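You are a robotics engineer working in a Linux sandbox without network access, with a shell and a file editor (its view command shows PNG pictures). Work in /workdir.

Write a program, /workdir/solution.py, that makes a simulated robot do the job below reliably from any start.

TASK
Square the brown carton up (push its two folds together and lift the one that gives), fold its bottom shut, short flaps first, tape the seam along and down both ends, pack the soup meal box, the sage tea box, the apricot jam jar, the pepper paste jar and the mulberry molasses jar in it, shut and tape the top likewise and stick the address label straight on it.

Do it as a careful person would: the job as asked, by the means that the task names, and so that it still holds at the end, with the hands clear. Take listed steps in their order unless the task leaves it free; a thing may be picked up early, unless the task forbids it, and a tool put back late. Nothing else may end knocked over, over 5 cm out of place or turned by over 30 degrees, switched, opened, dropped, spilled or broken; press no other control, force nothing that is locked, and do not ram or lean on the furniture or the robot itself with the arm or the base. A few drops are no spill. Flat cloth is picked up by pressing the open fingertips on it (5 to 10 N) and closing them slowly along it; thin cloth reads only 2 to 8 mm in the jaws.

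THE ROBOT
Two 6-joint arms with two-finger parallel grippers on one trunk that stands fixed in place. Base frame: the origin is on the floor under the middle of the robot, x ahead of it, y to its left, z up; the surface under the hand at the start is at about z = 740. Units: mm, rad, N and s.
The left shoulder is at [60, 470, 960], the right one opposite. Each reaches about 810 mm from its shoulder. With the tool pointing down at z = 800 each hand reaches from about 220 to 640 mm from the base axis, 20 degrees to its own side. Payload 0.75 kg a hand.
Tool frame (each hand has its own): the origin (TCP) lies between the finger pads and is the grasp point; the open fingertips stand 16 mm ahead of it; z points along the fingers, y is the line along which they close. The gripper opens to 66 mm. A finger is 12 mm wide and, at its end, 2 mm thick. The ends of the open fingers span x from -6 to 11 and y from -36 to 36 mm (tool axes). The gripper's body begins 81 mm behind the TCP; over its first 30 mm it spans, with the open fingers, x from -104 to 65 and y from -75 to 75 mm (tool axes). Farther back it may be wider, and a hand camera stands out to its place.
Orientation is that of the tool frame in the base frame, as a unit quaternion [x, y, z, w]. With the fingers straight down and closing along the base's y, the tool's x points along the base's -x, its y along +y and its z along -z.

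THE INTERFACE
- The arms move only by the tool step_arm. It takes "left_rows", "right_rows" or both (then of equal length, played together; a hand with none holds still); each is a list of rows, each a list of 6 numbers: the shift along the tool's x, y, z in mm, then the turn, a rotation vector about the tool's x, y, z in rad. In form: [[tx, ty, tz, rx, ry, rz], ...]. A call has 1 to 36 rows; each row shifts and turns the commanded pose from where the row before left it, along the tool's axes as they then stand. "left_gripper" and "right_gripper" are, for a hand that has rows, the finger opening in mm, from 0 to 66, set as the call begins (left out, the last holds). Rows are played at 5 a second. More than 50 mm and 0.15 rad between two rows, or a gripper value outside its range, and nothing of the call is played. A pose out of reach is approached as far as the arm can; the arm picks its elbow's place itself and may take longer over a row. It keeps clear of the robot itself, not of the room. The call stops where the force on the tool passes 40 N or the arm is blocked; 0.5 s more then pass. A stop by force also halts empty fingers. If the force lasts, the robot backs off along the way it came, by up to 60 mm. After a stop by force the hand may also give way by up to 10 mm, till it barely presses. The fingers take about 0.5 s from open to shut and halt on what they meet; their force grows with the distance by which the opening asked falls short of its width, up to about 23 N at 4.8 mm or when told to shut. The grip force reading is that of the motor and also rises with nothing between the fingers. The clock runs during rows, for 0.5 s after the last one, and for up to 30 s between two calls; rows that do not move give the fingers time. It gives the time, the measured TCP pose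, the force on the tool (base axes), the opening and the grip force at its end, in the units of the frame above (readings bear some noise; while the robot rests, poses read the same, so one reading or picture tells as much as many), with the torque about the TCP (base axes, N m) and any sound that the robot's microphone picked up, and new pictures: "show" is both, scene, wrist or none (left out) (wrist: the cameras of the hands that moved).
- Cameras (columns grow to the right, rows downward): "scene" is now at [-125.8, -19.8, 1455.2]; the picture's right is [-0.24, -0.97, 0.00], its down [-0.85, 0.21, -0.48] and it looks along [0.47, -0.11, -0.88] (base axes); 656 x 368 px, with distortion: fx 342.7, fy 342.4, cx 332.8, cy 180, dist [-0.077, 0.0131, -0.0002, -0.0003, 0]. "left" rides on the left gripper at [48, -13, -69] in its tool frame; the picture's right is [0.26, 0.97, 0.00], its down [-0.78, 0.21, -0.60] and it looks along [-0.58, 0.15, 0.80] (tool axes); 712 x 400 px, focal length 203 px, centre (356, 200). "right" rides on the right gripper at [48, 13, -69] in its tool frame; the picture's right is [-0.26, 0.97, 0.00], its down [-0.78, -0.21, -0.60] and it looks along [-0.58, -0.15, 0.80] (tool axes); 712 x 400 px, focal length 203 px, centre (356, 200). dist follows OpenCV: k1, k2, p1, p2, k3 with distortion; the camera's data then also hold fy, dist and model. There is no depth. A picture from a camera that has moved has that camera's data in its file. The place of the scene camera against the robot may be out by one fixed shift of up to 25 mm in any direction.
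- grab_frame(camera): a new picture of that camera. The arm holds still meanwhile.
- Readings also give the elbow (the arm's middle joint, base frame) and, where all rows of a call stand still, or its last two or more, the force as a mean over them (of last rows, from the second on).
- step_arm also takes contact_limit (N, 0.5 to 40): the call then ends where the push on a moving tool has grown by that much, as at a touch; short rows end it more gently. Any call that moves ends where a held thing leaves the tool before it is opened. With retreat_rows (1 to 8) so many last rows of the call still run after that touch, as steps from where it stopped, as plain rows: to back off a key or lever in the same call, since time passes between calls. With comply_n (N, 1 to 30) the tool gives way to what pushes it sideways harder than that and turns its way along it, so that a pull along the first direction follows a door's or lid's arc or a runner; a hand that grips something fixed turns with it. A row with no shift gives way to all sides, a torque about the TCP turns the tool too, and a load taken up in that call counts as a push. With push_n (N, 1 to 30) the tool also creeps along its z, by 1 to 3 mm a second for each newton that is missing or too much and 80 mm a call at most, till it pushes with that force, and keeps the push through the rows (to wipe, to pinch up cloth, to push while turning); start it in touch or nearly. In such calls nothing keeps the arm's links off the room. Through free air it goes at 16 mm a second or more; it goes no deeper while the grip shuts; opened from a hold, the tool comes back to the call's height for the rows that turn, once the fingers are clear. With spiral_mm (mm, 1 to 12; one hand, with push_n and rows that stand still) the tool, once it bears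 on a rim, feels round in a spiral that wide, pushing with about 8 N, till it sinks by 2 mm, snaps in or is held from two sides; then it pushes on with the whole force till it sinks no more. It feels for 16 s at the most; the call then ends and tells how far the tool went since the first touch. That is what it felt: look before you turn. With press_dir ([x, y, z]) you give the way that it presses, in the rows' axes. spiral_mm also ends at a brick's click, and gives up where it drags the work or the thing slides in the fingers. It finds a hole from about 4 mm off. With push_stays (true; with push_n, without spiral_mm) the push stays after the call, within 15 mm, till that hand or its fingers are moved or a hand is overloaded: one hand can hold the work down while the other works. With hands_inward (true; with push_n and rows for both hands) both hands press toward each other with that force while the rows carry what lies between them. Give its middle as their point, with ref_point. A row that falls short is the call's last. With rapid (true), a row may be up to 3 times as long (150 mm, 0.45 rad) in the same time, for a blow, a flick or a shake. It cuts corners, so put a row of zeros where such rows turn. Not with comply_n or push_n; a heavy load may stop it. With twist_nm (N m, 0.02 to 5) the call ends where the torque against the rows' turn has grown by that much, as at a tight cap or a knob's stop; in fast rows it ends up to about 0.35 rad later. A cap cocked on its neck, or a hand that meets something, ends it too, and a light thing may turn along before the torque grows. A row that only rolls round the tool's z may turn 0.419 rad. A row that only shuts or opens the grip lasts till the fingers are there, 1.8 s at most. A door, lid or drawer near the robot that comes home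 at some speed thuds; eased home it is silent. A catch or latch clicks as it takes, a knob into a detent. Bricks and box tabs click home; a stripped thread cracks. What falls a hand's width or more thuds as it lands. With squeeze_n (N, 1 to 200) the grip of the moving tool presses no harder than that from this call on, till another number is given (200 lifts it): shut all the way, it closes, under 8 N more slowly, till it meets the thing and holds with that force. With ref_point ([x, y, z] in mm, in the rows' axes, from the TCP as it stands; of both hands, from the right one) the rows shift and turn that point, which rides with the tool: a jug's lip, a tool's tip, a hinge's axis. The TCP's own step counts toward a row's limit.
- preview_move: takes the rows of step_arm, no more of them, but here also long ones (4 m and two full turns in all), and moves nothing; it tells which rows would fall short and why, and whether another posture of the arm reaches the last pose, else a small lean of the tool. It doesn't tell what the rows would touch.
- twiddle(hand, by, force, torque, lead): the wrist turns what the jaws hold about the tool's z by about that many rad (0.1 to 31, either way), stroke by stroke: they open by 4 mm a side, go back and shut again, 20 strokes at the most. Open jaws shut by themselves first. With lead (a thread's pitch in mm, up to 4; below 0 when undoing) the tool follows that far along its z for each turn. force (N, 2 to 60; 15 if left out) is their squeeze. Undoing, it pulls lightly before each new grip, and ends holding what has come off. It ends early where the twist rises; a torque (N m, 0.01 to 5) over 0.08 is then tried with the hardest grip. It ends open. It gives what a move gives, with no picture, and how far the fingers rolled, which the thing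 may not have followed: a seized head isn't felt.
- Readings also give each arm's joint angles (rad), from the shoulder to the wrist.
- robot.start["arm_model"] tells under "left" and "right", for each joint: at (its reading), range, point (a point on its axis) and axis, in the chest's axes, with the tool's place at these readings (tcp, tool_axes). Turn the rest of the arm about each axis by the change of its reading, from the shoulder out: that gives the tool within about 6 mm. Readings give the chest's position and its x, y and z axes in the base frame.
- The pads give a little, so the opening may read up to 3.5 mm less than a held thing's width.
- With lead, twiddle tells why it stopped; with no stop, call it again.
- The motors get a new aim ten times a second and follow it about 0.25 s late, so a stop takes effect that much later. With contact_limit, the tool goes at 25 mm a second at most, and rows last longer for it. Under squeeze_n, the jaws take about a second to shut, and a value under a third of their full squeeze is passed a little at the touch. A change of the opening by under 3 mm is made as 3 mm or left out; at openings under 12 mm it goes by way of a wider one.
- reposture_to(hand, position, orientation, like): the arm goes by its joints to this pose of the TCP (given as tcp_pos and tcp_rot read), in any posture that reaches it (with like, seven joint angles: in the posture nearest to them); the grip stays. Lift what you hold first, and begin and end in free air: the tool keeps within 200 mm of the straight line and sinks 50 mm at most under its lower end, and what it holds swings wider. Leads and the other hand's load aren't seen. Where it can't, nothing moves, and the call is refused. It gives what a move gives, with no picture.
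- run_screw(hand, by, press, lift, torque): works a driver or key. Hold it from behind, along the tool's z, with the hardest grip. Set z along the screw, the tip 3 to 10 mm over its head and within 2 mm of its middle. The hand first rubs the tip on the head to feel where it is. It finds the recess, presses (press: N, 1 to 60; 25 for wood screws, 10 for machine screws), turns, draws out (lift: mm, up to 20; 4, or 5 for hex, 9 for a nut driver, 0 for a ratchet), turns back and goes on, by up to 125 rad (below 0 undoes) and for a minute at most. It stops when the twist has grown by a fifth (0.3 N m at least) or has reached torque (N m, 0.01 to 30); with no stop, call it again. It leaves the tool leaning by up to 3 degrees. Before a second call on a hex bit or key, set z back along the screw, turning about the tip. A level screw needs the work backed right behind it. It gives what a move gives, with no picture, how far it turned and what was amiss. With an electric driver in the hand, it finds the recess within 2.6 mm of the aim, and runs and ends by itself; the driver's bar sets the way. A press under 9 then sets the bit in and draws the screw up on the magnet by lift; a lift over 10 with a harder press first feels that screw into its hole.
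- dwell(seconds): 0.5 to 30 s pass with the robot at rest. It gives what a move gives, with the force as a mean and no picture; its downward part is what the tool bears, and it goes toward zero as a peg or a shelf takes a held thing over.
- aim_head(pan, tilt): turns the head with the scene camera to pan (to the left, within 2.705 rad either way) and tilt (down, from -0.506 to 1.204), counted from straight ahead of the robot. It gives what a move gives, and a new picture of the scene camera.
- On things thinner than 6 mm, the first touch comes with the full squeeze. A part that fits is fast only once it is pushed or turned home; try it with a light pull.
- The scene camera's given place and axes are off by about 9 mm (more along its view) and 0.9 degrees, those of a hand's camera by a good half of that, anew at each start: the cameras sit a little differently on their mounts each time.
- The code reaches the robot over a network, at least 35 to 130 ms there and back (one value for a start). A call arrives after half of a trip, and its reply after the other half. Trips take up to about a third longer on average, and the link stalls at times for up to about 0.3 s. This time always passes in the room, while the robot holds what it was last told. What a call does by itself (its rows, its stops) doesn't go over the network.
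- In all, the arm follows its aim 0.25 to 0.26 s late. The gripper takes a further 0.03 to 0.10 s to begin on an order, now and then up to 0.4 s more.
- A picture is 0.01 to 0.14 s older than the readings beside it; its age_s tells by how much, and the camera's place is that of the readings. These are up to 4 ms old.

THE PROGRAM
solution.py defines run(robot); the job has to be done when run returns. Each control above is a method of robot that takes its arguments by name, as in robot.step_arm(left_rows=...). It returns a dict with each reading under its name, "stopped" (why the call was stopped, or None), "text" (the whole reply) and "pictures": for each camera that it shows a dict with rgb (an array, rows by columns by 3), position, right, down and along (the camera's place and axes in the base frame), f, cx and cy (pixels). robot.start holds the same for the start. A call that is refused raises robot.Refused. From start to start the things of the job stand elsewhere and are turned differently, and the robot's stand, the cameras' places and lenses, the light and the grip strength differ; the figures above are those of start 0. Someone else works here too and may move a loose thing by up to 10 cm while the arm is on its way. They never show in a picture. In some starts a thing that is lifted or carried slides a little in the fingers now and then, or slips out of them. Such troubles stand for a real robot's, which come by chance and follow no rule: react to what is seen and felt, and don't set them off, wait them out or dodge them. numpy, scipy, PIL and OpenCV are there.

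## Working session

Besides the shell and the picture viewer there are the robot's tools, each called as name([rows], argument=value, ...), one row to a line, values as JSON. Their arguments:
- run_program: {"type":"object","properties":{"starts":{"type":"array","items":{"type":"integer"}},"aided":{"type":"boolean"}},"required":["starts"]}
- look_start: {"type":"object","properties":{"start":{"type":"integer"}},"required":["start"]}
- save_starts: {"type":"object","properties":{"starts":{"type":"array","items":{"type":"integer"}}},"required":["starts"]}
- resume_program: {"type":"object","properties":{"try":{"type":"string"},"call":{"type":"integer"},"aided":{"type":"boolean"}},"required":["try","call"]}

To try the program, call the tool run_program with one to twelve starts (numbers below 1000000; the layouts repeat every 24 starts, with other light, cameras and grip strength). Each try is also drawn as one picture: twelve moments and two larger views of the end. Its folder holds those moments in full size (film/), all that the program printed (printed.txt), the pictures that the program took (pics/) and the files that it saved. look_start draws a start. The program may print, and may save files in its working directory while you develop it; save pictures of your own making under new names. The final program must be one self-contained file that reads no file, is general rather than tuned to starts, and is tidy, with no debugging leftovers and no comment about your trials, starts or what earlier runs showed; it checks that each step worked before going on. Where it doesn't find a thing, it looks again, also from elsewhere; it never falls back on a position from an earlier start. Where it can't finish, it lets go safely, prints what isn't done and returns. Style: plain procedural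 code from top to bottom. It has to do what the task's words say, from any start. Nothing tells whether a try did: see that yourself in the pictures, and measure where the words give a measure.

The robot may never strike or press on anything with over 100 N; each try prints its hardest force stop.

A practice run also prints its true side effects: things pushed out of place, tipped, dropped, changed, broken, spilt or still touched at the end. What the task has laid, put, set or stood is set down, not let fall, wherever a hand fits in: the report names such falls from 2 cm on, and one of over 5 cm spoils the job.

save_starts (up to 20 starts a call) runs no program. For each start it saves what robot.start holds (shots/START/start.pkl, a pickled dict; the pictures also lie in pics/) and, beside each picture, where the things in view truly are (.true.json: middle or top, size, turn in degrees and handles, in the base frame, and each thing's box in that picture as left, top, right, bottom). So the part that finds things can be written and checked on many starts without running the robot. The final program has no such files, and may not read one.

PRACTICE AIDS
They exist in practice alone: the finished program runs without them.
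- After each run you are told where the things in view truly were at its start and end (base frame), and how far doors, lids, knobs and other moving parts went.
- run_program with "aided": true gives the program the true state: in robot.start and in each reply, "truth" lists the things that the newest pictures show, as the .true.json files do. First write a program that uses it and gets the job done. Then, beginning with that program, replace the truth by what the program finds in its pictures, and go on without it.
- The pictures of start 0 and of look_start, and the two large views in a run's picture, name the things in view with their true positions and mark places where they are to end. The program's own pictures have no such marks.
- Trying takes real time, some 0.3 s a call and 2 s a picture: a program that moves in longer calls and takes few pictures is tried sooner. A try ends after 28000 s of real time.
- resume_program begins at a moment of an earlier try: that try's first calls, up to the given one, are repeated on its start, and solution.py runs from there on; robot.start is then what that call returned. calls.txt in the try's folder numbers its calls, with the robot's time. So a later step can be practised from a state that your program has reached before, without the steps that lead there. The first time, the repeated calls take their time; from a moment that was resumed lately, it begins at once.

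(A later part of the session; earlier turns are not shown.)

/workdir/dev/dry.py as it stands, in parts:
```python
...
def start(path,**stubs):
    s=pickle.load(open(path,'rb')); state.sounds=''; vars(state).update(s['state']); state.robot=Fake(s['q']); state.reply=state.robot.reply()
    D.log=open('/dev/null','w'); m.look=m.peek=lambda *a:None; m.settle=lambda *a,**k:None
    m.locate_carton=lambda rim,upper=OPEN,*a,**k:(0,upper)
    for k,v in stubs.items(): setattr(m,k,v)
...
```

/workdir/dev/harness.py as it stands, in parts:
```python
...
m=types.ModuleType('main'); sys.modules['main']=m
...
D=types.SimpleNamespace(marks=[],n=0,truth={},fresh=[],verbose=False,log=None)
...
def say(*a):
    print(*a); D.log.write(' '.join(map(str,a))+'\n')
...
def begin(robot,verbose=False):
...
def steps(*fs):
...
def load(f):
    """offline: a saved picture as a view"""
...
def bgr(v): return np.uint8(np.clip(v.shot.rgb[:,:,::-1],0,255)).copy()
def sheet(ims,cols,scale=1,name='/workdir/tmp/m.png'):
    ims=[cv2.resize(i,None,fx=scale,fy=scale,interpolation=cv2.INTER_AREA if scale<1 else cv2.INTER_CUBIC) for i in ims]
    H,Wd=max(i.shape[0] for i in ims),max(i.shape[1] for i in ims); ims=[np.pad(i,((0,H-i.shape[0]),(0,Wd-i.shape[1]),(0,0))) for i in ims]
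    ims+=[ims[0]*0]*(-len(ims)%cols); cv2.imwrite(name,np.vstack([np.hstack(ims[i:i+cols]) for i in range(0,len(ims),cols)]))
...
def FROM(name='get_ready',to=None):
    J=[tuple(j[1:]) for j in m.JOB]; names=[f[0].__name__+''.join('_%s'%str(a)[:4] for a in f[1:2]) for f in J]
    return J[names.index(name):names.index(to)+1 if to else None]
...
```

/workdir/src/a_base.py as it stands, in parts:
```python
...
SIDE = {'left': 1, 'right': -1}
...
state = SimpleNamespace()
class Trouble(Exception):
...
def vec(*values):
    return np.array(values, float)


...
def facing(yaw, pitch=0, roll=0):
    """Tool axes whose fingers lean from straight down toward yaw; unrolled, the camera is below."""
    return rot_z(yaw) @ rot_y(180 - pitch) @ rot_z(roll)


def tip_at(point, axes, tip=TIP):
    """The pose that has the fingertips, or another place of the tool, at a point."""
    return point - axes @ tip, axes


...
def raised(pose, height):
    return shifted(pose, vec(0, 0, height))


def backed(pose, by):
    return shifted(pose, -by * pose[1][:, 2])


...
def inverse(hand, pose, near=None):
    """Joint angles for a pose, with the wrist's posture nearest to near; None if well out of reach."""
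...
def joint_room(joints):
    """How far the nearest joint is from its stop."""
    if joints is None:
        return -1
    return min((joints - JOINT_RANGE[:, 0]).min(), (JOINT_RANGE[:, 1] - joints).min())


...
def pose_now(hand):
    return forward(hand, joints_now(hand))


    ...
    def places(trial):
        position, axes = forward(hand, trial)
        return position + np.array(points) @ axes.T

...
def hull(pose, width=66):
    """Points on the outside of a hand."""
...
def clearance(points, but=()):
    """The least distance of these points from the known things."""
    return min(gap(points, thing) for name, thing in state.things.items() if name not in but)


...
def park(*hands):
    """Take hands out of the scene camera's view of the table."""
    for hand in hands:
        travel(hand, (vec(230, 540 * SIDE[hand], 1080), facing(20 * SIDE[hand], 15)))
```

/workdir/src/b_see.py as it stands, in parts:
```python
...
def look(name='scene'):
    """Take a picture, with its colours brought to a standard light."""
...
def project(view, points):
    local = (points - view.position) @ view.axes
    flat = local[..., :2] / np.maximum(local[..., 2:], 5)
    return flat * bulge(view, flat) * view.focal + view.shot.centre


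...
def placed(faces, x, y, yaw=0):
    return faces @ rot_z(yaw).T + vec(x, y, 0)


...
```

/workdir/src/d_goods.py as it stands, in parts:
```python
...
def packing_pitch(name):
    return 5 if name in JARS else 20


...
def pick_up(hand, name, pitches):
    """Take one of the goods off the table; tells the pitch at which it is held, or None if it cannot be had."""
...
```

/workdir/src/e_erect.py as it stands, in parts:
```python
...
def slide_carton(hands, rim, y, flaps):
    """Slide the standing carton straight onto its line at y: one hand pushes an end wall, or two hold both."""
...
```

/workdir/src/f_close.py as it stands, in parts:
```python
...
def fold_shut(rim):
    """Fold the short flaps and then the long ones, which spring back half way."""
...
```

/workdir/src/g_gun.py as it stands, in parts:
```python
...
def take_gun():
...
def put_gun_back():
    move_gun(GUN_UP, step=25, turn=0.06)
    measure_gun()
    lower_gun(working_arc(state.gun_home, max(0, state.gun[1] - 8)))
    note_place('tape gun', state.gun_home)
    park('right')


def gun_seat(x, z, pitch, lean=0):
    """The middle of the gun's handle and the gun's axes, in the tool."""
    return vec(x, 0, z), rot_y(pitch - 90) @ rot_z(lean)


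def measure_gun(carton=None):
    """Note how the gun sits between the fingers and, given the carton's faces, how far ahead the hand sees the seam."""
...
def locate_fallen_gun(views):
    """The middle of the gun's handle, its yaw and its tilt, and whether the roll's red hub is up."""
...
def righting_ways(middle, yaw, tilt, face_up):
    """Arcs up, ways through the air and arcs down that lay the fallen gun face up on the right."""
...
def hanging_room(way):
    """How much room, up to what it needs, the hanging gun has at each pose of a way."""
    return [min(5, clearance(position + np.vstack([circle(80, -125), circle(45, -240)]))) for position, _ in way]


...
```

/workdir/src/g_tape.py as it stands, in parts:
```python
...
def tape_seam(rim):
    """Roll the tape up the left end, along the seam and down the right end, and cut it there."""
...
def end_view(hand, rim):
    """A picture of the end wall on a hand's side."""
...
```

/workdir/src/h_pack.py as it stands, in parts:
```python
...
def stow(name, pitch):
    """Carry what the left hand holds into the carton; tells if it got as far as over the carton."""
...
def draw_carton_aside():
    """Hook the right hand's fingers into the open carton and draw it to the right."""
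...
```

```bash
cd /workdir && cat > tmp/raw.py <<'E'
import sys; sys.path.insert(0,'/workdir/dev')
from harness import *
D.log=sys.stdout
def raw(run,k):
    name=k.split('_')[1]; d=json.load(open(f'/workdir/runs/{run}/pics/{k}.json')); rd={}
    d['rgb']=cv2.imread(f'/workdir/runs/{run}/pics/{k}.png')[:,:,::-1]
    if name!='scene':
        s=SIDE[name]; A=np.column_stack([d['right'],d['down'],d['along']])
        M=Rotation.from_matrix(np.column_stack([(0.26*s,0.97,0),(-0.78,0.21*s,-0.60),(-0.58,0.15*s,0.80)])).as_matrix()
        R=Rotation.from_matrix(A@M.T).as_matrix(); p=vec(*d['position'])-R@vec(48,-13*s,-69)
        q=inverse(name,(p,R)); rd={name+'_joint angles':np.insert(q,2,0),name+'_gripper_width':20}
    class Rb:
        def grab_frame(s,camera): return dict(rd,time_s=0,text='',pictures={name:d})
        def dwell(s,**k): return dict(rd,time_s=0,text='')
    state.sounds=''; state.robot=Rb(); state.reply=rd
    if getattr(D,'run',None)!=run:
        D.run=run; state.gains={}; state.errors={'scene':np.zeros(7),'left':np.zeros(12),'right':np.zeros(12)}; state.load={}
        if name=='right': raw(run,sorted(f for f in os.listdir(f'/workdir/runs/{run}/pics') if f.endswith('right.png'))[1][:-4]); return raw(run,k)
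    return look(name)
E
cat > tmp/t1.py <<'E'
from raw import *
ims=[]
for run,ks in (('185_start107',(243,253,257,269,371,381,385,396,405,628,638,642,652,662,670)),):
  for k in ks:
    v=raw(run,'%03d_right'%k)
    if k in (243,371,628): state.gun=vec(-3,3,17)
    print(k,end='')
    try: m.measure_gun()
    except Trouble as e: print(e)
    p,R=pose_now('right'); mid,ax=gun_seat(*state.gun); im=bgr(v)
    for faces,_ in GUN_PARTS:
        for f in project(v,p+(mid+faces@ax.T)@R.T): cv2.polylines(im,[np.int32(f)],True,(0,255,255))
    ims.append(im[:,180:500])
sheet(ims,5,1)
E
cd tmp && python3 t1.py
```

```text
243      gun [-8.9  7.1 14.4  0.4  0.   0. ] 0.48
253      gun [-4.  29.4 14.9  0.3  0.   0. ] 0.66
257      gun [-4.6 32.5 14.8  1.8  0.   0. ] 0.69
269      gun [-3.9 32.6 12.9 -2.7  0.   0. ] 0.54
371      gun [-9.5  7.9 14.9  0.4  0.   0. ] 0.53
381      gun [-10.    7.6  15.1   0.3   0.    0. ] 0.49
385      gun [-9.2 10.3 15.1  1.2  0.   0. ] 0.66
396      gun [-9.6 11.1 13.9  0.6  0.   0. ] 0.54
405      gun [-8.1 13.3 13.9 -3.7  0.   0. ] 0.43
628      gun [-3.6  0.7 30.5 -1.4  0.   0. ] 0.18
638      gun [-3.6  2.7 20.6 -0.3  0.   0. ] 0.17
642      gun [ 7.4  7.9 12.  -0.2  0.   0. ] 0.31
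652      gun [13.3 19.7  4.1  0.3  0.   0. ] 0.49
662      gun [15.5 18.9  6.1 -4.   0.   0. ] 0.52
670      gun [15.6  8.6 -5.  -2.4  0.   0. ] 0.16
```

View /workdir/tmp/m.png

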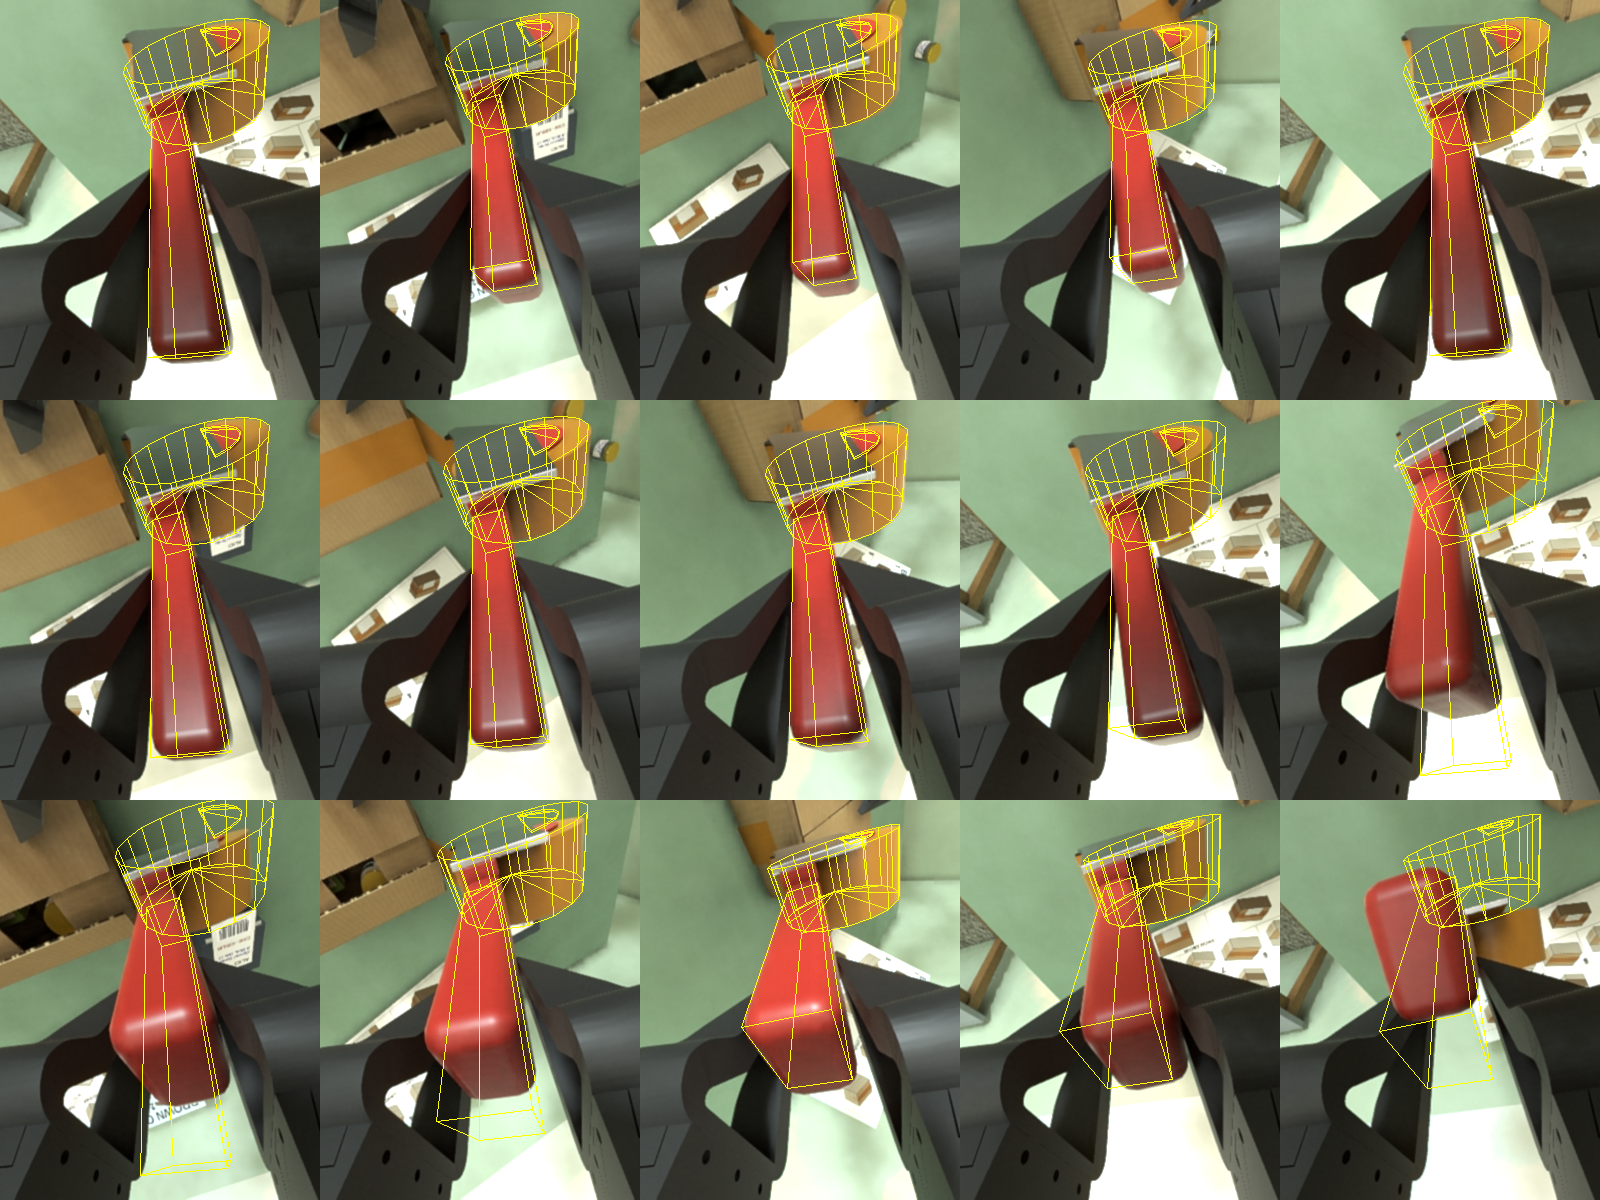

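```bash
cd /workdir && cat > solution.py <<'E'
import sys; sys.path.insert(0,'/workdir/dev')
from harness import *
def run(robot):
    begin(robot); steps(*FROM('get_ready','survey')); say(*D.marks)
E
python3 - <<'E'
import glob,re,numpy as np
first=[];allm=[]
for f in sorted(glob.glob('/workdir/runs/1[4-8]*/log.txt')):
    L=open(f).read().split('\n'); take=False
    for l in L:
        if 'take_gun' in l and 'move_gun' in l: take=True
        g=re.match(r'\s+gun \[(.*)\] (.*)',l)
        if g:
            v=[float(x) for x in g.group(1).split()]+[float(g.group(2))]
            (first if take else allm).append(v)
            if take and (abs(v[0]+5)>6 or v[1]>12 or abs(v[2]-17)>7 or v[-1]<0.35): print(f.split('/')[3],v)
            take=False
np.set_printoptions(precision=2,suppress=True)
for A in (first,allm):
    A=np.array(A); print(len(A)); print(np.percentile(A,[0,2,10,50,90,98,100],axis=0)[:,[0,1,2,3,6]])
E
```

```text
156_start49 [-3.7, 3.9, 44.3, 0.6, 0.0, 0.0, 0.55]
164_start54 [1.4, 4.5, 15.8, 0.0, 0.0, 0.0, 0.53]
169_start74 [1.1, 1.5, 18.5, -0.0, 0.0, 0.0, 0.6]
174_start16 [-1.9, 4.1, 14.1, 1.3, 0.0, 0.0, 0.31]
174_start16 [-4.6, 2.2, 16.2, 1.3, 0.0, 0.0, 0.31]
176_start40 [-3.5, 2.7, 20.4, 0.2, 0.0, 0.0, 0.34]
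176_start40 [-3.4, 7.4, 18.6, 1.4, 0.0, 0.0, 0.34]
66
[[-5.7  -3.8  12.7  -1.    0.31]
 [-4.91 -2.37 12.86 -0.77  0.32]
 [-4.1  -0.6  14.2  -0.45  0.4 ]
 [-1.75  1.9  15.8   0.15  0.5 ]
 [-0.05  4.6  18.25  0.95  0.58]
 [ 1.07  7.37 20.1   1.4   0.6 ]
 [ 1.4   8.1  44.3   1.4   0.61]]
481
[[-13.9   -5.3    9.7   -6.     0.01]
 [-10.32  -2.04  11.6   -5.1    0.27]
 [ -8.4   -0.5   13.9   -1.8    0.35]
 [ -3.1    3.4   17.    -0.1    0.53]
 [  0.6    9.2   20.7    0.8    0.67]
 [  5.56  13.22  23.04   1.4    0.71]
 [  9.3   24.7   41.1    5.5    0.78]]
```

run_program(starts=[103], aided=true)

```text
start 103: the program ran to its end; ended at 61 s after 49 calls; force stops 0; side effects: none; picture: runs/187_start103/film.png
truly, at the start (base frame, mm): brown carton middle [405.0, -257.0, 742.0], turned -93.0 degrees; soup meal box middle [417.0, 26.0, 754.0], turned -80.0 degrees; brown carton inside top [361.0, -255.0, 818.0], turned -93.0 degrees; sage tea box middle [335.0, 161.0, 753.0], turned -154.0 degrees; apricot jam jar middle [384.0, -52.0, 770.0], turned 5.0 degrees; pepper paste jar middle [283.0, 47.0, 770.0], turned -65.0 degrees; mulberry molasses jar middle [481.0, 150.0, 770.0], turned 138.0 degrees; address label middle [530.0, -17.0, 815.0], turned -97.0 degrees; brown carton front bottom flap middle [317.0, -253.0, 742.0], turned to 0.0 degrees (shut 90.0, open 0.0); brown carton back bottom flap middle [310.0, -403.0, 751.0], turned to 0.0 degrees (shut 90.0, open 0.0); brown carton back wall middle [398.0, -407.0, 751.0], turned to 178.0 degrees (shut 90.0, open 0.0); brown carton left bottom flap middle [322.0, -218.0, 748.0], turned to 0.0 degrees (shut 90.0, open 0.0); brown carton left wall middle [407.0, -222.0, 748.0],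 turned to 2.0 degrees (shut 90.0, open 0.0); brown carton front top flap middle [494.0, -262.0, 742.0], turned to 0.0 degrees (shut 90.0, open 0.0); brown carton back top flap middle [487.0, -411.0, 751.0], turned to 0.0 degrees (shut 90.0, open 0.0); brown carton left top flap middle [492.0, -226.0, 748.0], turned to 0.0 degrees (shut 90.0, open 0.0)
truly, at the end (base frame, mm): brown carton middle [405.0, -257.0, 742.0], turned -93.0 degrees; soup meal box middle [417.0, 26.0, 754.0], turned -80.0 degrees; brown carton inside top [361.0, -255.0, 818.0], turned -93.0 degrees; sage tea box middle [335.0, 161.0, 753.0], turned -154.0 degrees; apricot jam jar middle [384.0, -52.0, 770.0], turned 5.0 degrees; pepper paste jar middle [283.0, 47.0, 770.0], turned -65.0 degrees; mulberry molasses jar middle [481.0, 150.0, 770.0], turned 138.0 degrees; address label middle [530.0, -17.0, 815.0], turned -97.0 degrees; brown carton back bottom flap middle [310.0, -403.0, 751.0], turned to 0.0 degrees (shut 90.0, open 0.0); red tape gun middle [414.0, -606.0, 769.0], turned 10.0 degrees; brown carton back wall middle [398.0, -407.0, 751.0], turned to 178.0 degrees (shut 90.0, open 0.0); brown carton back top flap middle [487.0, -411.0, 751.0], turned to 0.0 degrees (shut 90.0, open 0.0)
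truly, parts that move: brown carton front bottom flap turns from 90 (shut) to 0 (open) degrees: 0 at the start, 0 to 0 on the way, 0 at the end; brown carton back bottom flap turns from 90 (shut) to 0 (open) degrees: 0 at the start, 0 to 0 on the way, 0 at the end; brown carton back wall turns from 90 (shut) to 0 (open) degrees: 178 at the start, 178 to 178 on the way, 178 at the end; brown carton left bottom flap turns from 90 (shut) to 0 (open) degrees: 0 at the start, 0 to 0 on the way, 0 at the end; brown carton left wall turns from 90 (shut) to 0 (open) degrees: 2 at the start, 2 to 2 on the way, 2 at the end; brown carton front top flap turns from 90 (shut) to 0 (open) degrees: 0 at the start, 0 to 0 on the way, 0 at the end; brown carton back top flap turns from 90 (shut) to 0 (open) degrees: 0 at the start, 0 to 0 on the way, 0 at the end; brown carton left top flap turns from 90 (shut) to 0 (open) degrees: 0 at the start, 0 to 0 on the way, 0 at the end
get_ready 3 calibrate 48 survey 49
```

```bash
cd /workdir/tmp && cat > t1.py <<'E'
from raw import *
run='185_start103'
raw(run,'340_right'); s=pickle.load(open('/workdir/runs/187_start103/st/0049.pkl','rb'))['state']
for k in ('errors','gains','things','places','table_front','table_left'): setattr(state,k,s[k])
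for n in GOODS: del state.things[n]
del state.things['flat carton'],state.things['tape gun']
state.carton=vec(350,-190,0)
for sc,ks in (('346_scene','347_scene 350_right 353_right 356_right 359_right 363_left 366_left'),('381_scene','382_scene 385_right 388_right 391_right 394_right 398_left 401_left'),('415_scene','416_scene 419_right 422_right 425_right 428_right 432_left 435_left')):
    v=raw(run,sc); m.views_from_elsewhere=lambda:iter([v]); print(_l(BOTTOM_RIM,FOLDED) if (_l:=harness_locate) else 0, state.carton) if 0 else None
    import harness; harness._locate(BOTTOM_RIM,FOLDED); print('carton',state.carton)
    views=[raw(run,k) for k in ks.split()]
    lying=locate_fallen_gun(views); print(lying)
    ways=list(itertools.islice(righting_ways(*lying),40)); print(len(ways))
    up,way,down=max(ways,key=lambda ways: sum(hanging_room(ways[1])))
    for p in [backed(up[0],60)]+up[::3]: print(p[0].round(),p[1][:,2].round(2),'clear %.0f'%clearance(hull(p,50)))
    print(hanging_room(way))
E
python3 t1.py
```

```text
      share 0.79
carton [339.2 -88.8  14.7]
      fallen 768 270 -20 1 [ 403. -260.  774.  273.  -32.] share 0.30 hub 0.33
(array([ 402.9, -259.7,  774. ]), np.float64(-86.73225021457131), np.float64(-31.748508622034677), np.False_)
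40
[ 405. -301.  829.] [-0.   0.6 -0.8] clear 89
[ 403. -266.  780.] [-0.   0.6 -0.8] clear 56
[ 402. -236.  856.] [-0.   0.5 -0.9] clear 18
[ 401. -234.  938.] [-0.   0.4 -0.9] clear 26
[ 403. -259. 1015.] [-0.   0.3 -0.9] clear 52
[ 406. -310. 1079.] [-0.   0.2 -1. ] clear 103
[ 410. -379. 1122.] [-0.   0.1 -1. ] clear 168
[ 414. -459. 1139.] [-0.  0. -1.] clear 232
[5, 5, 5, 5, 5, 5, 5, 5, 5, 5, 5, 5, 5, 5, 5, 5, 5, 5, 5]
      share 0.82
carton [308.6   6.5  19.8]
      fallen 624 310 -10 -1 [ 377. -163.  771.  301.  -19.] share 0.25 hub 0.22
(array([ 376.9, -162.9,  771.3]), np.float64(-59.08427756132238), np.float64(-18.542962461093527), np.False_)
40
[ 398. -199.  825.] [-0.3  0.5 -0.8] clear 91
[ 381. -169.  776.] [-0.3  0.5 -0.8] clear 57
[ 375. -159.  848.] [-0.2  0.4 -0.9] clear 37
[ 380. -168.  920.] [-0.2  0.3 -0.9] clear 54
[ 397. -196.  986.] [-0.2  0.3 -0.9] clear 89
[ 423. -240. 1039.] [-0.1  0.2 -1. ] clear 134
[ 456. -295. 1073.] [-0.1  0.1 -1. ] clear 164
[ 493. -357. 1086.] [-0.  0. -1.] clear 147
[5, 5, 5, 5, 5, 5, 5, 5, 5, 5, 5, 5, 5, 5, 5, 5, 5, 5, 5]
      share 0.82
carton [289.6  76.3  24.6]
      fallen 708 290 -30 1 [ 347. -104.  775.  293.  -24.] share 0.34 hub 0.00
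(array([ 346.6, -103.9,  774.9]), np.float64(-66.89362199312069), np.float64(-23.60001204328564), np.False_)
40
[ 363. -142.  829.] [-0.2  0.5 -0.8] clear 61
[ 349. -111.  780.] [-0.2  0.5 -0.8] clear 43
[342. -93. 854.] [-0.2  0.5 -0.9] clear 40
[344. -99. 930.] [-0.2  0.4 -0.9] clear 53
[ 356. -127. 1001.] [-0.1  0.3 -0.9] clear 87
[ 376. -174. 1058.] [-0.1  0.2 -1. ] clear 136
[ 403. -235. 1095.] [-0.1  0.1 -1. ] clear 197
[ 432. -304. 1109.] [-0.  0. -1.] clear 192
[5, 5, 5, 5, 5, 5, 5, 5, 5, 5, 5, 5, 5, 5, 5, 5, 5, 5, 5]
```

```bash
cd /workdir && cat src/i_label.py; cat tmp/drop2.py; ls tmp/d[1-8].py | xargs head -5 | cut -c1-200 | head -60
```

```text
# ---------------------------------------------------------------- the label

LID_LEVEL = TOP_RIM + 4
# The label as it hangs from the fingers, about the middle of its held end.
HANGING = np.array([[(xa, -38.5, za), (xb, -38.5, zb), (xb, 38.5, zb), (xa, 38.5, za)]
                    for (xa, za), (xb, zb) in itertools.pairwise(((0, 0), (35, -14), (68, -33), (100, -54)))])


def label_goal():
    """Where the label belongs: lengthwise on the far half of the top."""
    return vec(*placed(vec(29, 0, 0), *state.carton)[:2], state.carton[2] - 90)


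def label_grip(place, height, askew, dip=0):
    """The left hand's pose at the near end of a label whose far end is where it would be if it lay flat at place."""
    frame = rot_z(place[2]) @ rot_y(dip)
    end = placed(vec(57 - np.sqrt(114 ** 2 - np.clip(height - LID_LEVEL, 0, 54) ** 2), 0, height), *place)
    return tip_at(end + 13 * frame[:, 0], frame @ facing(askew, 75, -90))


def take_label():
    """Pinch the end of the label that stands out from its feeder and peel it off; tells how askew it is held."""
    def way(place, askew):
        return [shifted(label_grip(place, TABLE + 76, askew), rot_z(place[2]) @ vec(-back, 0, up))
                for back, up in ((55, 70), (25, 0), (0, 0), (3, 20), (15, 45), (50, 140))]

    def room(askew):
        if not reachable('left', way(was, askew), posture, 0.06):
            return -100
        return min(8, *(clearance(hull(pose, 36), ['label']) for pose in way(was, askew))) + 0.01 * askew

    posture = vec(1.1, 0.8, 1.6, 1.2, -1, 0.7)
    for _ in range(5):
        was = find_anywhere('label', find_label)
        askew = max(range(-10, -56, -5), key=room)
        if askew < -35 and state.carton[1] > -230:  # the carton is in the hand's way
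            slide_carton(['left'], TOP_RIM, -290, SHUT)
            continue
        travel('left', way(was, askew)[0], posture)
        set_grip('left', 66)
        place = find_label(look('left'))
        if place is not None and (np.abs(place - was) < (15, 15, 6)).all():
            _, before, at, *peel = way(place, askew)
            go('left', before, step=12, grip=36)
            settle('left')
            go('left', at, step=5)
            set_grip('left', 0)
            go('left', peel, step=5)
            return askew
        park('left')
    raise Trouble('the label cannot be taken')


def lay_label(askew):
    """Hold the label over its place, line it up by the right hand's camera and lower it; tells if it was in hand."""
    def model(figures):
        x, y, yaw, height, twist = figures
        return [(view, placed(HANGING @ rot_x(twist).T + vec(-43, 0, LID_LEVEL + height), x, y, yaw), PAPER)]

    def in_reach(shift):
        place = label_goal() + vec(8, shift - 8, -3)
        return reachable('left', [label_grip(place, LID_LEVEL + height, askew, 8) for height in (6, 120)], room=0.03)

    if not in_reach(0):
        park('left')
        slide_carton(['right'], TOP_RIM, state.carton[1] + 15 + next(filter(in_reach, range(20, 380, 20)), 380), SHUT)
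    goal = aim = label_goal()
    travel('left', label_grip(aim, LID_LEVEL + 120, askew))
    above = vec(*goal[:2], LID_LEVEL + 45)
    travel('right', looking('right', above + vec(0, -50, 190), above, vec(0, -1, 0)))
    set_grip('right', 66)
    for _ in range(4):
        go('left', label_grip(aim, LID_LEVEL + 72, askew), step=6)
        settle('left')
        view = look('right')
        seen, share = max((fit(model, (*goal + vec(0, 0, turn), 76, -0.26 * askew), (15, 15, 10, 4, 4), (18, 9, 4, 3))
                           for turn in (0, -15, 15)), key=lambda result: result[1])
        note('hanging', seen[:3] - goal, seen[3:], share)
        if share < 0.4:
            return False
        aim = aim - (seen[:3] - goal)
        if (np.abs(seen[:3] - goal) < (4, 6, 2)).all():
            break
    stages = (54, 0), (40, 0), (25, 3), (15, 6), (6, 8)
    go('left', [label_grip(aim, LID_LEVEL + height, askew, dip) for height, dip in stages], step=3)
    return True


def press_label():
    """Dab the label down with the right hand, let the left one slip out from under it, and rub it all over."""
    def aim(along, height=0, force=0):
        pose = tip_at(placed(vec(along, 0, LID_LEVEL + height), *goal), facing(goal[2] + 180, 35))
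        return pressing('right', pose, vec(0, 0, -force))

    def dab(*spots):
        go('right', [aim(along, *stage) for along in spots for stage in ((18,), (0,), (0, 8), (0, 8), (18,))][:-1], step=5)

    goal = label_goal()
    travel('right', aim(45, 60))
    set_grip('right', 40)
    dab(45, 15, -15)
    pose, away = state.aim['left'], -rot_z(goal[2])[:, 0]
    go('left', raised(pose, 6), step=3, grip=14, wait=3)
    go('left', [shifted(pose, back * away + vec(0, 0, up)) for back, up in ((12, 8), (40, 12))], step=2)
    go('left', shifted(pose, 70 * away + vec(0, 0, 80)), step=15)
    go('right', aim(-15, 18), step=6)
    dab(-33, -49)
    hold = hold_shut(TOP_RIM, 90)
    for width, end in itertools.product((16, 42), (1, -1)):  # any wider, and a fingertip would be on the seam
        go('right', raised(pose_now('right'), 15), step=10)
        go('right', aim(-10 * end, 18), step=10, grip=width)
        go('right', [aim(-10 * end), aim(-10 * end, 0, 5), aim(56 * end, 0, 5)], step=5)
    go('right', raised(pose_now('right'), 70), step=10)
    lift_off(hold)
    park('right')


def stick_label():
    locate_carton(TOP_RIM, SHUT)
    for _ in range(3):
        if lay_label(take_label()):
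            break
        park('right', 'left')
    else:
        raise Trouble('the label does not stay in the fingers')
    press_label()
    locate_carton(TOP_RIM, SHUT)
    view, goal = look(), label_goal()
    seen, share = fit(lambda f: [(view, placed(LABEL + vec(0, 0, LID_LEVEL - LABEL[0, 0, 2]), *f), PAPER)],
                      goal, (12, 12, 8), (10, 6, 3))
    note('label', seen - goal, share)
    if share < 0.5 or (np.abs(seen - goal) > (15, 40, 7)).any():
        raise Trouble('the label does not sit straight on the top')
import sys; sys.path.insert(0,'/workdir/dev')
from harness import *
R=RIM
KS=KLIST
def gs():
    t=T('red tape gun'); return 'gun truly %s yaw %d tilt %d'%(vec(*t['handles'][0]),t['yaw'],t['tilt'])
_l=m.locate_fallen_gun
def l(v):
    r=_l(v); say('  seen',r[0].round(),round(wrap(r[1])),round(r[2]),r[3],gs(),'carton',state.carton.round()); return r
m.locate_fallen_gun=l
_lead=m.lead_gun; D.k=0
def lead(rim,hold,*stages,**k):
    D.k+=1; r=_lead(rim,hold,*stages,**k)
    if KS and D.k==KS[0]:
        KS.pop(0); D.k=0; say('release after',stages[-1],'call',D.n); set_grip('right',66); set_grip('right',0); checkpoint('dropped'); raise Dropped('test')
    return r
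m.lead_gun=lead
_s=m.tape_seam
def ts(rim): D.k=0; _s(rim)
m.tape_seam=ts
def once():
    try: take_gun(); tape_seam(R); put_gun_back()
    except Dropped: retrieve_gun(R); straighten_carton(R); say('  recovered',state.carton.round())
def run(robot):
    begin(robot); state.gun_home=state.places['tape gun']; state.carton_line=max(345, state.table_front + 92)
    steps(*[once]*len(KS)); say(*D.marks); look()
==> tmp/d1.py <==
import sys; sys.path.insert(0,'/workdir/dev')
from dry import *
import pickle
g=pickle.load(open('/workdir/runs/101_start0/st/0335.pkl','rb'))['state']['gun']
for rim,c in ((TOP_RIM,(357,-184,3)),(TOP_RIM,(365,-175,-3)),(BOTTOM_RIM,(357,-184,0)),(BOTTOM_RIM,(375,-190,-3)),(BOTTOM_RIM,(375,-205,3))):

==> tmp/d2.py <==
import sys; sys.path.insert(0,'/workdir/dev')
from dry import *
start('/workdir/runs/115_start0/st/0626.pkl',find_label=lambda v:vec(520,-15,0),fit=lambda mm,g,*a:(vec(*g),1),print=lambda *a:None)
run(stick_label)

==> tmp/d3.py <==
import sys; sys.path.insert(0,'/workdir/dev')
from dry import *
start('/workdir/runs/115_start0/st/0626.pkl')
print(state.things['carton'])
def grip(place, askew, back=0, up=0):

==> tmp/d4.py <==
import sys; sys.path.insert(0,'/workdir/dev')
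from dry import *
import random
def setup(L,gun):
    start('/workdir/runs/118_start2/st/0049.pkl',find_good=lambda v,name,*a,**k:state.places[name],is_holding=lambda *a:True,print=lambda *a:None)

==> tmp/d5.py <==
import sys; sys.path.insert(0,'/workdir/dev')
from dry import *
import itertools
for x,y,yaw,gx,gy in itertools.product((395,470),(-235,-100),(-30,30),(414,514),(-606,-456)):
    seq=[vec(x-75*sin(yaw),y+75*cos(yaw),yaw),vec(max(320,gx-70),gy+433,0)]

==> tmp/d6.py <==
import sys; sys.path.insert(0,'/workdir/dev')
from dry import *
import itertools
ck=lambda run,k:sorted(glob.glob('/workdir/runs/%s*/st/*.pkl'%run))[k]
for x,y,yaw in ((340,-185,0),(372,-192,5),(408,-192,-5),(408,-178,5)):

==> tmp/d7.py <==
import sys; sys.path.insert(0,'/workdir/dev')
from dry import *
start('/workdir/runs/126_start3/st/0097.pkl')
print({k:v.round() for k,v in state.places.items()}); print({k:(t.middle.round(),t.half,t.top) for k,t in state.things.items()})
gun=state.places['tape gun']; goal=vec(max(320, gun[0] - 70), gun[1] + 433, 0); place=state.places['flat carton']; hand='left'

==> tmp/d8.py <==
import sys,glob; sys.path.insert(0,'/workdir/dev')
from dry import *
def at(P,x,y,yaw=0,**k):
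    start(P,**k); state.carton=vec(x,y,yaw); note_carton(BOTTOM_RIM+77)
R='/workdir/runs/145_start26/st/'
```

```bash
cd /workdir && cat > tmp/ck.py <<'E'
import sys,glob,re,pickle; import numpy as np
sys.path.insert(0,'/workdir/dev'); import harness
from collections import defaultdict
CK=defaultdict(list)
for r in sorted(glob.glob('/workdir/runs/1[5-8][0-9]_*')):
    try: t=open(r+'/log.txt').read()
    except Exception: continue
    ms=re.findall(r'== (\w+): call (\d+)',t); top=False
    if not ms or ms[0][0]!='get_ready': continue
    for name,n in ms:
        top|=name=='turn_over'
        CK[name+('_top' if top and name in('fold_shut','tape') else '')].append(r+'/st/%04d.pkl'%int(n))
if __name__=='__main__':
    for k,fs in CK.items():
        P=[pickle.load(open(f,'rb'))['state'].get('carton') for f in fs]; P=np.array([p for p in P if p is not None])
        if len(P): print(k,len(P),P.min(0).round(),np.median(P,0).round(),P.max(0).round())
E
python3 tmp/ck.py
```

```text
square_up 33 [ 321. -273.   -2.] [ 329. -210.    2.] [ 378. -101.    4.]
stand_bottom_up 33 [ 345. -198.    0.] [ 348. -198.    0.] [ 396. -198.    0.]
fold_shut 32 [ 348. -210.   -2.] [ 357. -197.    1.] [ 406. -192.    3.]
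tape 30 [ 351. -208.   -3.] [ 359. -195.    0.] [ 409. -162.    5.]
turn_over 30 [ 328. -194.   -1.] [ 382. -189.    0.] [ 386. -185.    7.]
stand_top_up 30 [348. -26.   0.] [348. -26.   0.] [366. -26.   0.]
spread_flaps 30 [334. -30.   1.] [343. -25.   3.] [364. -14.   5.]
failed 8 [ 346. -204.   -1.] [ 355. -182.    1.] [401. -25.   3.]
pack 140 [333. -31.  -0.] [342. -26.   3.] [362. -15.   5.]
push_carton 6 [ 344. -181.   -0.] [ 347. -180.    0.] [ 354. -179.    1.]
fold_shut_top 28 [ 340. -182.   -3.] [ 347. -179.    0.] [ 369. -176.    2.]
tape_top 27 [ 341. -183.   -3.] [ 349. -180.    0.] [ 369. -172.    1.]
stick_label 25 [ 338. -193.   -1.] [ 351. -177.    1.] [369. -42.   5.]
slide_carton 22 [ 340. -183.   -2.] [ 348. -181.    0.] [ 370. -177.    1.]
```

```bash
cd /workdir && cat > tmp/fzr.py <<'E'
import sys,random; sys.path.insert(0,'/workdir/dev'); sys.path.insert(0,'/workdir/tmp')
from dry import *
from ck import CK
from collections import Counter
def stows():
    for n in GOODS:
        p=m.pick_up('left',n,[packing_pitch(n)])
        if p is not None: m.stow(n,p)
        state.load['left']=NO_LOAD; m.park('left'); del state.things[n]
def seam(rim):
    def f():
        m.take_gun(); state.gun=vec(rnd.uniform(-10,8),rnd.uniform(-3,25),rnd.uniform(10,24)); state.seam_ahead=rnd.uniform(-8,8); log.append(state.gun.round())
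        m.tape_seam(rim); m.put_gun_back(); m.end_view('left',rim); m.end_view('right',rim)
    return f
def both(rim):
    def f():
        state.carton_line=state.carton[0]; state.carton=state.carton+vec(rnd.uniform(-30,40),rnd.uniform(-30,90),rnd.uniform(-15,15)); log.append(state.carton.round()); m.slide_carton(SIDE,rim,-188,FOLDED)
    return f
T={'stand_b':('square_up',m.stand_bottom_up),'fold_b':('stand_bottom_up',lambda:m.fold_shut(BOTTOM_RIM)),'tape_b':('fold_shut',seam(BOTTOM_RIM)),'both_b':('fold_shut',both(BOTTOM_RIM)),
 'turn':('tape',m.turn_over),'stand_t':('turn_over',m.stand_top_up),'spread':('stand_top_up',m.spread_flaps),'stow':('spread_flaps',stows),
 'slide':('spread_flaps',lambda:m.slide_carton(['left'],TOP_RIM,-180,SPREAD)),'aside':('spread_flaps',lambda:(m.draw_carton_aside(),m.slide_carton(['right'],TOP_RIM,-26,SPREAD))),
 'fold_t':('slide_carton',lambda:m.fold_shut(TOP_RIM)),'tape_t':('fold_shut_top',seam(TOP_RIM)),'both_t':('fold_shut_top',both(TOP_RIM)),'label':('tape_top',m.stick_label)}
N=int(sys.argv[1])
for name in sys.argv[2:] or T:
    key,f=T[name]; bad=[]
    for seed in range(N):
        rnd=random.Random(seed); log=[]; ck=rnd.choice(CK[key])
        def loc(rim,upper=OPEN,*a,**k): return 0,upper+np.array([rnd.uniform(-6,6) for _ in range(4)])
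        start(ck,close_look=lambda h,n:state.places[n].copy(),is_holding=lambda *a:True,locate_carton=loc,measure_gun=lambda *a:True,find_gun=lambda v:state.places['tape gun'],
              find_label=lambda v:state.places['label'],fit=lambda mm,g,*a:(vec(*g),1),opening=lambda h:{'stand_b':5,'stand_t':5,'tape_b':20,'tape_t':20}.get(name,0))
        state.carton=state.carton+vec(rnd.uniform(-12,12),rnd.uniform(-14,14),rnd.uniform(-4,4))+(vec(-5,0,3) if name=='spread' else 0); c=state.carton.round()
        try: f()
        except Exception as e:
            w=[x for x in traceback.extract_tb(e.__traceback__) if '/src/' in x.filename and 'a_base' not in x.filename]
            bad.append('   %s %s %s %s %s'%(ck.split('/')[3],c,log,str(e)[-22:],[(x.name,x.lineno) for x in w][-2:]))
    print(name,len(bad),'of',N,flush=True); print('\n'.join(bad[:4]),end='\n' if bad else '',flush=True)
E
(timeout 560 python3 tmp/fzr.py 40 stand_b fold_b tape_b both_b turn stand_t spread > tmp/fz0.txt 2>&1 & timeout 560 python3 tmp/fzr.py 40 stow slide aside fold_t tape_t both_t label > tmp/fz1.txt 2>&1; wait); cat tmp/fz0.txt tmp/fz1.txt | cut -c1-220
```

```text
stand_b 0 of 40
fold_b 0 of 40
tape_b 0 of 40
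both_b 0 of 40
turn 0 of 40
stand_t 0 of 40
spread 0 of 40
stow 0 of 40
slide 4 of 40
   164_start55 [332. -11.   8.] [] f the left arm's reach [('slide_carton', 180)]
   177_start38 [353. -17.   6.] [] f the left arm's reach [('slide_carton', 180)]
   170_start77 [334. -31.   5.] [] f the left arm's reach [('slide_carton', 180)]
   164_start58 [324. -38.   8.] [] f the left arm's reach [('slide_carton', 180)]
aside 3 of 40
   164_start55 [332. -11.   8.] []  the right arm's reach [('slide_carton', 180)]
   170_start82 [336. -23.   3.] []  the right arm's reach [('slide_carton', 180)]
   164_start58 [324. -38.   8.] []  the right arm's reach [('slide_carton', 180)]
fold_t 0 of 40
tape_t 0 of 40
both_t 14 of 40
   153_start51 [ 349. -171.   -3.] [array([ 327., -109.,   -4.])]  the right arm's reach [('slide_carton', 180)]
   164_start55 [ 342. -173.   -0.] [array([ 318., -200.,    1.])]  the right arm's reach [('slide_carton', 180)]
   170_start80 [ 335. -179.   -3.] [array([ 338., -150.,  -10.])]  the right arm's reach [('slide_carton', 180)]
   153_start49 [ 347. -172.    1.] [array([ 334., -114.,   -5.])]  the right arm's reach [('slide_carton', 180)]
label 0 of 40
```

```bash
cd /workdir && cat > tmp/t1.py <<'E'
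import sys; sys.path.insert(0,'/workdir/dev')
from harness import *
np.set_printoptions(precision=2)
state.errors={'left':np.zeros(12),'right':np.zeros(12)}
for hand,place in (('left',(332,-11,8)),('left',(344,-27,3)),('right',(327,-109,-4)),('right',(318,-200,1)),('right',(336,-180,3)),('right',(336,-180,-10))):
    s=SIDE[hand]; print(hand,place)
    for pitch in (70,62,54):
        out=[]
        for off,h in ((95,40),(60,0),(10,0)):
            q=inverse(hand,raised(tip_at(placed(vec(0, s * (113 + off), TOP_RIM - 46), *place), facing(place[2] - 90 * s, pitch)),h))
            out.append('%s %.2f'%(q,joint_room(q)) if q is not None else None)
        print('  ',pitch,*out)
E
python3 tmp/t1.py; sed -n 115,166p src/a_base.py
```

```text
left (332, -11, 8)
   70 [ 0.33  0.44  2.55  1.99  1.16 -3.  ] 0.06 [ 0.46  0.63  2.45  2.15  1.18 -3.08] -0.03 [ 0.61  0.64  2.34  2.27  1.11 -3.01] 0.05
   62 [ 0.38  0.32  2.54  1.94  0.96 -2.85] 0.20 [ 0.5   0.51  2.45  2.12  0.98 -2.97] 0.08 [ 0.64  0.54  2.33  2.22  0.91 -2.9 ] 0.15
   54 [ 0.44  0.23  2.52  1.83  0.78 -2.66] 0.39 [ 0.55  0.42  2.43  2.05  0.78 -2.83] 0.23 [ 0.68  0.46  2.31  2.12  0.7  -2.75] 0.30
left (344, -27, 3)
   70 [ 0.32  0.49  2.37  1.83  1.13 -2.85] 0.20 [ 0.43  0.65  2.28  1.98  1.13 -2.94] 0.11 [ 0.57  0.67  2.19  2.09  1.07 -2.88] 0.17
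   62 [ 0.36  0.39  2.37  1.76  0.97 -2.71] 0.34 [ 0.47  0.56  2.29  1.92  0.96 -2.83] 0.23 [ 0.6   0.59  2.18  2.01  0.89 -2.76] 0.29
   54 [ 0.41  0.31  2.35  1.64  0.81 -2.53] 0.52 [ 0.51  0.48  2.27  1.82  0.78 -2.67] 0.39 [ 0.64  0.52  2.16  1.88  0.71 -2.59] 0.46
right (327, -109, -4)
   70 [-0.2   0.45  2.49  1.37  1.25 -2.94] 0.11 [-0.06  0.62  2.46  1.56  1.22 -3.08] -0.03 [ 0.15  0.63  2.44  1.76  1.21 -3.06] -0.01
   62 [-0.15  0.34  2.51  1.34  1.13 -2.82] 0.24 [-0.01  0.51  2.49  1.56  1.08 -2.98] 0.08 [ 0.19  0.51  2.46  1.74  1.05 -2.95] 0.10
   54 [-0.09  0.23  2.52  1.29  1.   -2.67] 0.39 [ 0.06  0.4   2.5   1.52  0.93 -2.84] 0.21 [ 0.26  0.41  2.46  1.69  0.88 -2.81] 0.24
right (318, -200, 1)
   70 [-0.49  0.51  2.29  0.99  1.4  -2.84] 0.21 [-0.38  0.65  2.31  1.12  1.3  -2.96] 0.09 [-0.21  0.64  2.36  1.3   1.26 -2.99] 0.06
   62 [-0.45  0.41  2.32  0.96  1.3  -2.76] 0.29 [-0.34  0.54  2.35  1.1   1.18 -2.89] 0.17 [-0.16  0.53  2.4   1.28  1.13 -2.91] 0.15
   54 [-0.4   0.31  2.35  0.92  1.19 -2.67] 0.39 [-0.29  0.44  2.39  1.08  1.07 -2.79] 0.26 [-0.1   0.42  2.43  1.25  1.01 -2.79] 0.26
right (336, -180, 3)
   70 [-0.38  0.54  2.21  1.04  1.41 -2.78] 0.27 [-0.28  0.66  2.22  1.16  1.31 -2.89] 0.16 [-0.12  0.65  2.27  1.33  1.27 -2.92] 0.14
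   62 [-0.35  0.44  2.24  1.    1.3  -2.7 ] 0.35 [-0.24  0.56  2.26  1.14  1.2  -2.82] 0.24 [-0.08  0.55  2.3   1.3   1.14 -2.83] 0.23
   54 [-0.3   0.35  2.27  0.95  1.19 -2.61] 0.44 [-0.19  0.47  2.3   1.1   1.08 -2.72] 0.33 [-0.02  0.46  2.33  1.25  1.01 -2.72] 0.34
right (336, -180, -10)
   70 [-0.51  0.45  2.52  1.18  1.28 -2.97] 0.08 [-0.36  0.62  2.51  1.38  1.22 -3.14] -0.08 [-0.14  0.62  2.53  1.61  1.22  3.13] -0.08
   62 [-0.46  0.32  2.55  1.17  1.17 -2.86] 0.19 [-0.31  0.5   2.55  1.39  1.1  -3.04] 0.02 [-0.08  0.5   2.56  1.61  1.08 -3.04] 0.01
   54 [-0.39  0.2   2.57  1.13  1.06 -2.73] 0.33 [-0.24  0.38  2.58  1.38  0.97 -2.92] 0.14 [-0.01  0.38  2.57  1.59  0.93 -2.9 ] 0.15
def shoulder(hand):
    return vec(60, 470 * SIDE[hand], 960)


def forward(hand, joints):
    """The tool's pose at these joint angles."""
    q = np.degrees(joints + vec(0, CRANK, -CRANK, 0, 0, 0))
    mirror = -SIDE[hand]
    upper = rot_z(mirror * q[0]) @ rot_y(q[1])
    fore = upper @ rot_y(q[2])
    axes = fore @ rot_z(mirror * q[3]) @ rot_y(q[4]) @ rot_z(mirror * q[5])
    return shoulder(hand) + UPPER_ARM * upper[:, 2] + FOREARM * fore[:, 2] + HAND * axes[:, 2], axes


def inverse(hand, pose, near=None):
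    """Joint angles for a pose, with the wrist's posture nearest to near; None if well out of reach."""
    wrist = pose[0] - HAND * pose[1][:, 2] - shoulder(hand)
    reach = np.linalg.norm(wrist)
    if not 60 < reach < UPPER_ARM + FOREARM + 14:
        return None
    pan, tilt = np.arctan2(wrist[1], wrist[0]), np.arccos(wrist[2] / reach)
    reach = min(reach, UPPER_ARM + FOREARM - 1.5)
    tilt -= np.arccos((UPPER_ARM ** 2 + reach ** 2 - FOREARM ** 2) / (2 * UPPER_ARM * reach))
    bend = np.arccos((reach ** 2 - UPPER_ARM ** 2 - FOREARM ** 2) / (2 * UPPER_ARM * FOREARM))
    m = (rot_z(np.degrees(pan)) @ rot_y(np.degrees(tilt + bend))).T @ pose[1]
    a, b, c = np.arctan2(m[1, 2], m[0, 2]), np.arccos(np.clip(m[2, 2], -1, 1)), np.arctan2(m[2, 1], -m[2, 0])
    mirror = vec(-1, 1, 1, -1, 1, -1) if hand == 'left' else 1
    plain = vec(pan, tilt - CRANK, bend + CRANK, a, b, c) * mirror
    flipped = wrap(vec(pan, tilt - CRANK, bend + CRANK, a + np.pi, -b, c + np.pi), 2 * np.pi) * mirror
    if near is None or np.abs(plain - near).sum() < np.abs(flipped - near).sum():
        return plain
    return flipped


def joint_room(joints):
    """How far the nearest joint is from its stop."""
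    if joints is None:
        return -1
    return min((joints - JOINT_RANGE[:, 0]).min(), (JOINT_RANGE[:, 1] - joints).min())


def reachable(hand, poses, near=None, room=0.1):
    """Whether the arm can follow these poses without a jump and with something to spare."""
    for k, pose in enumerate(poses):
        joints = inverse(hand, pose, near)
        if joints is None or joint_room(joints - state.errors[hand][:6]) < room or joints[2] < 0.35 + room:
            return False
        if k and np.abs(joints - near).max() > 1:
            return False
        near = joints
    return True
```

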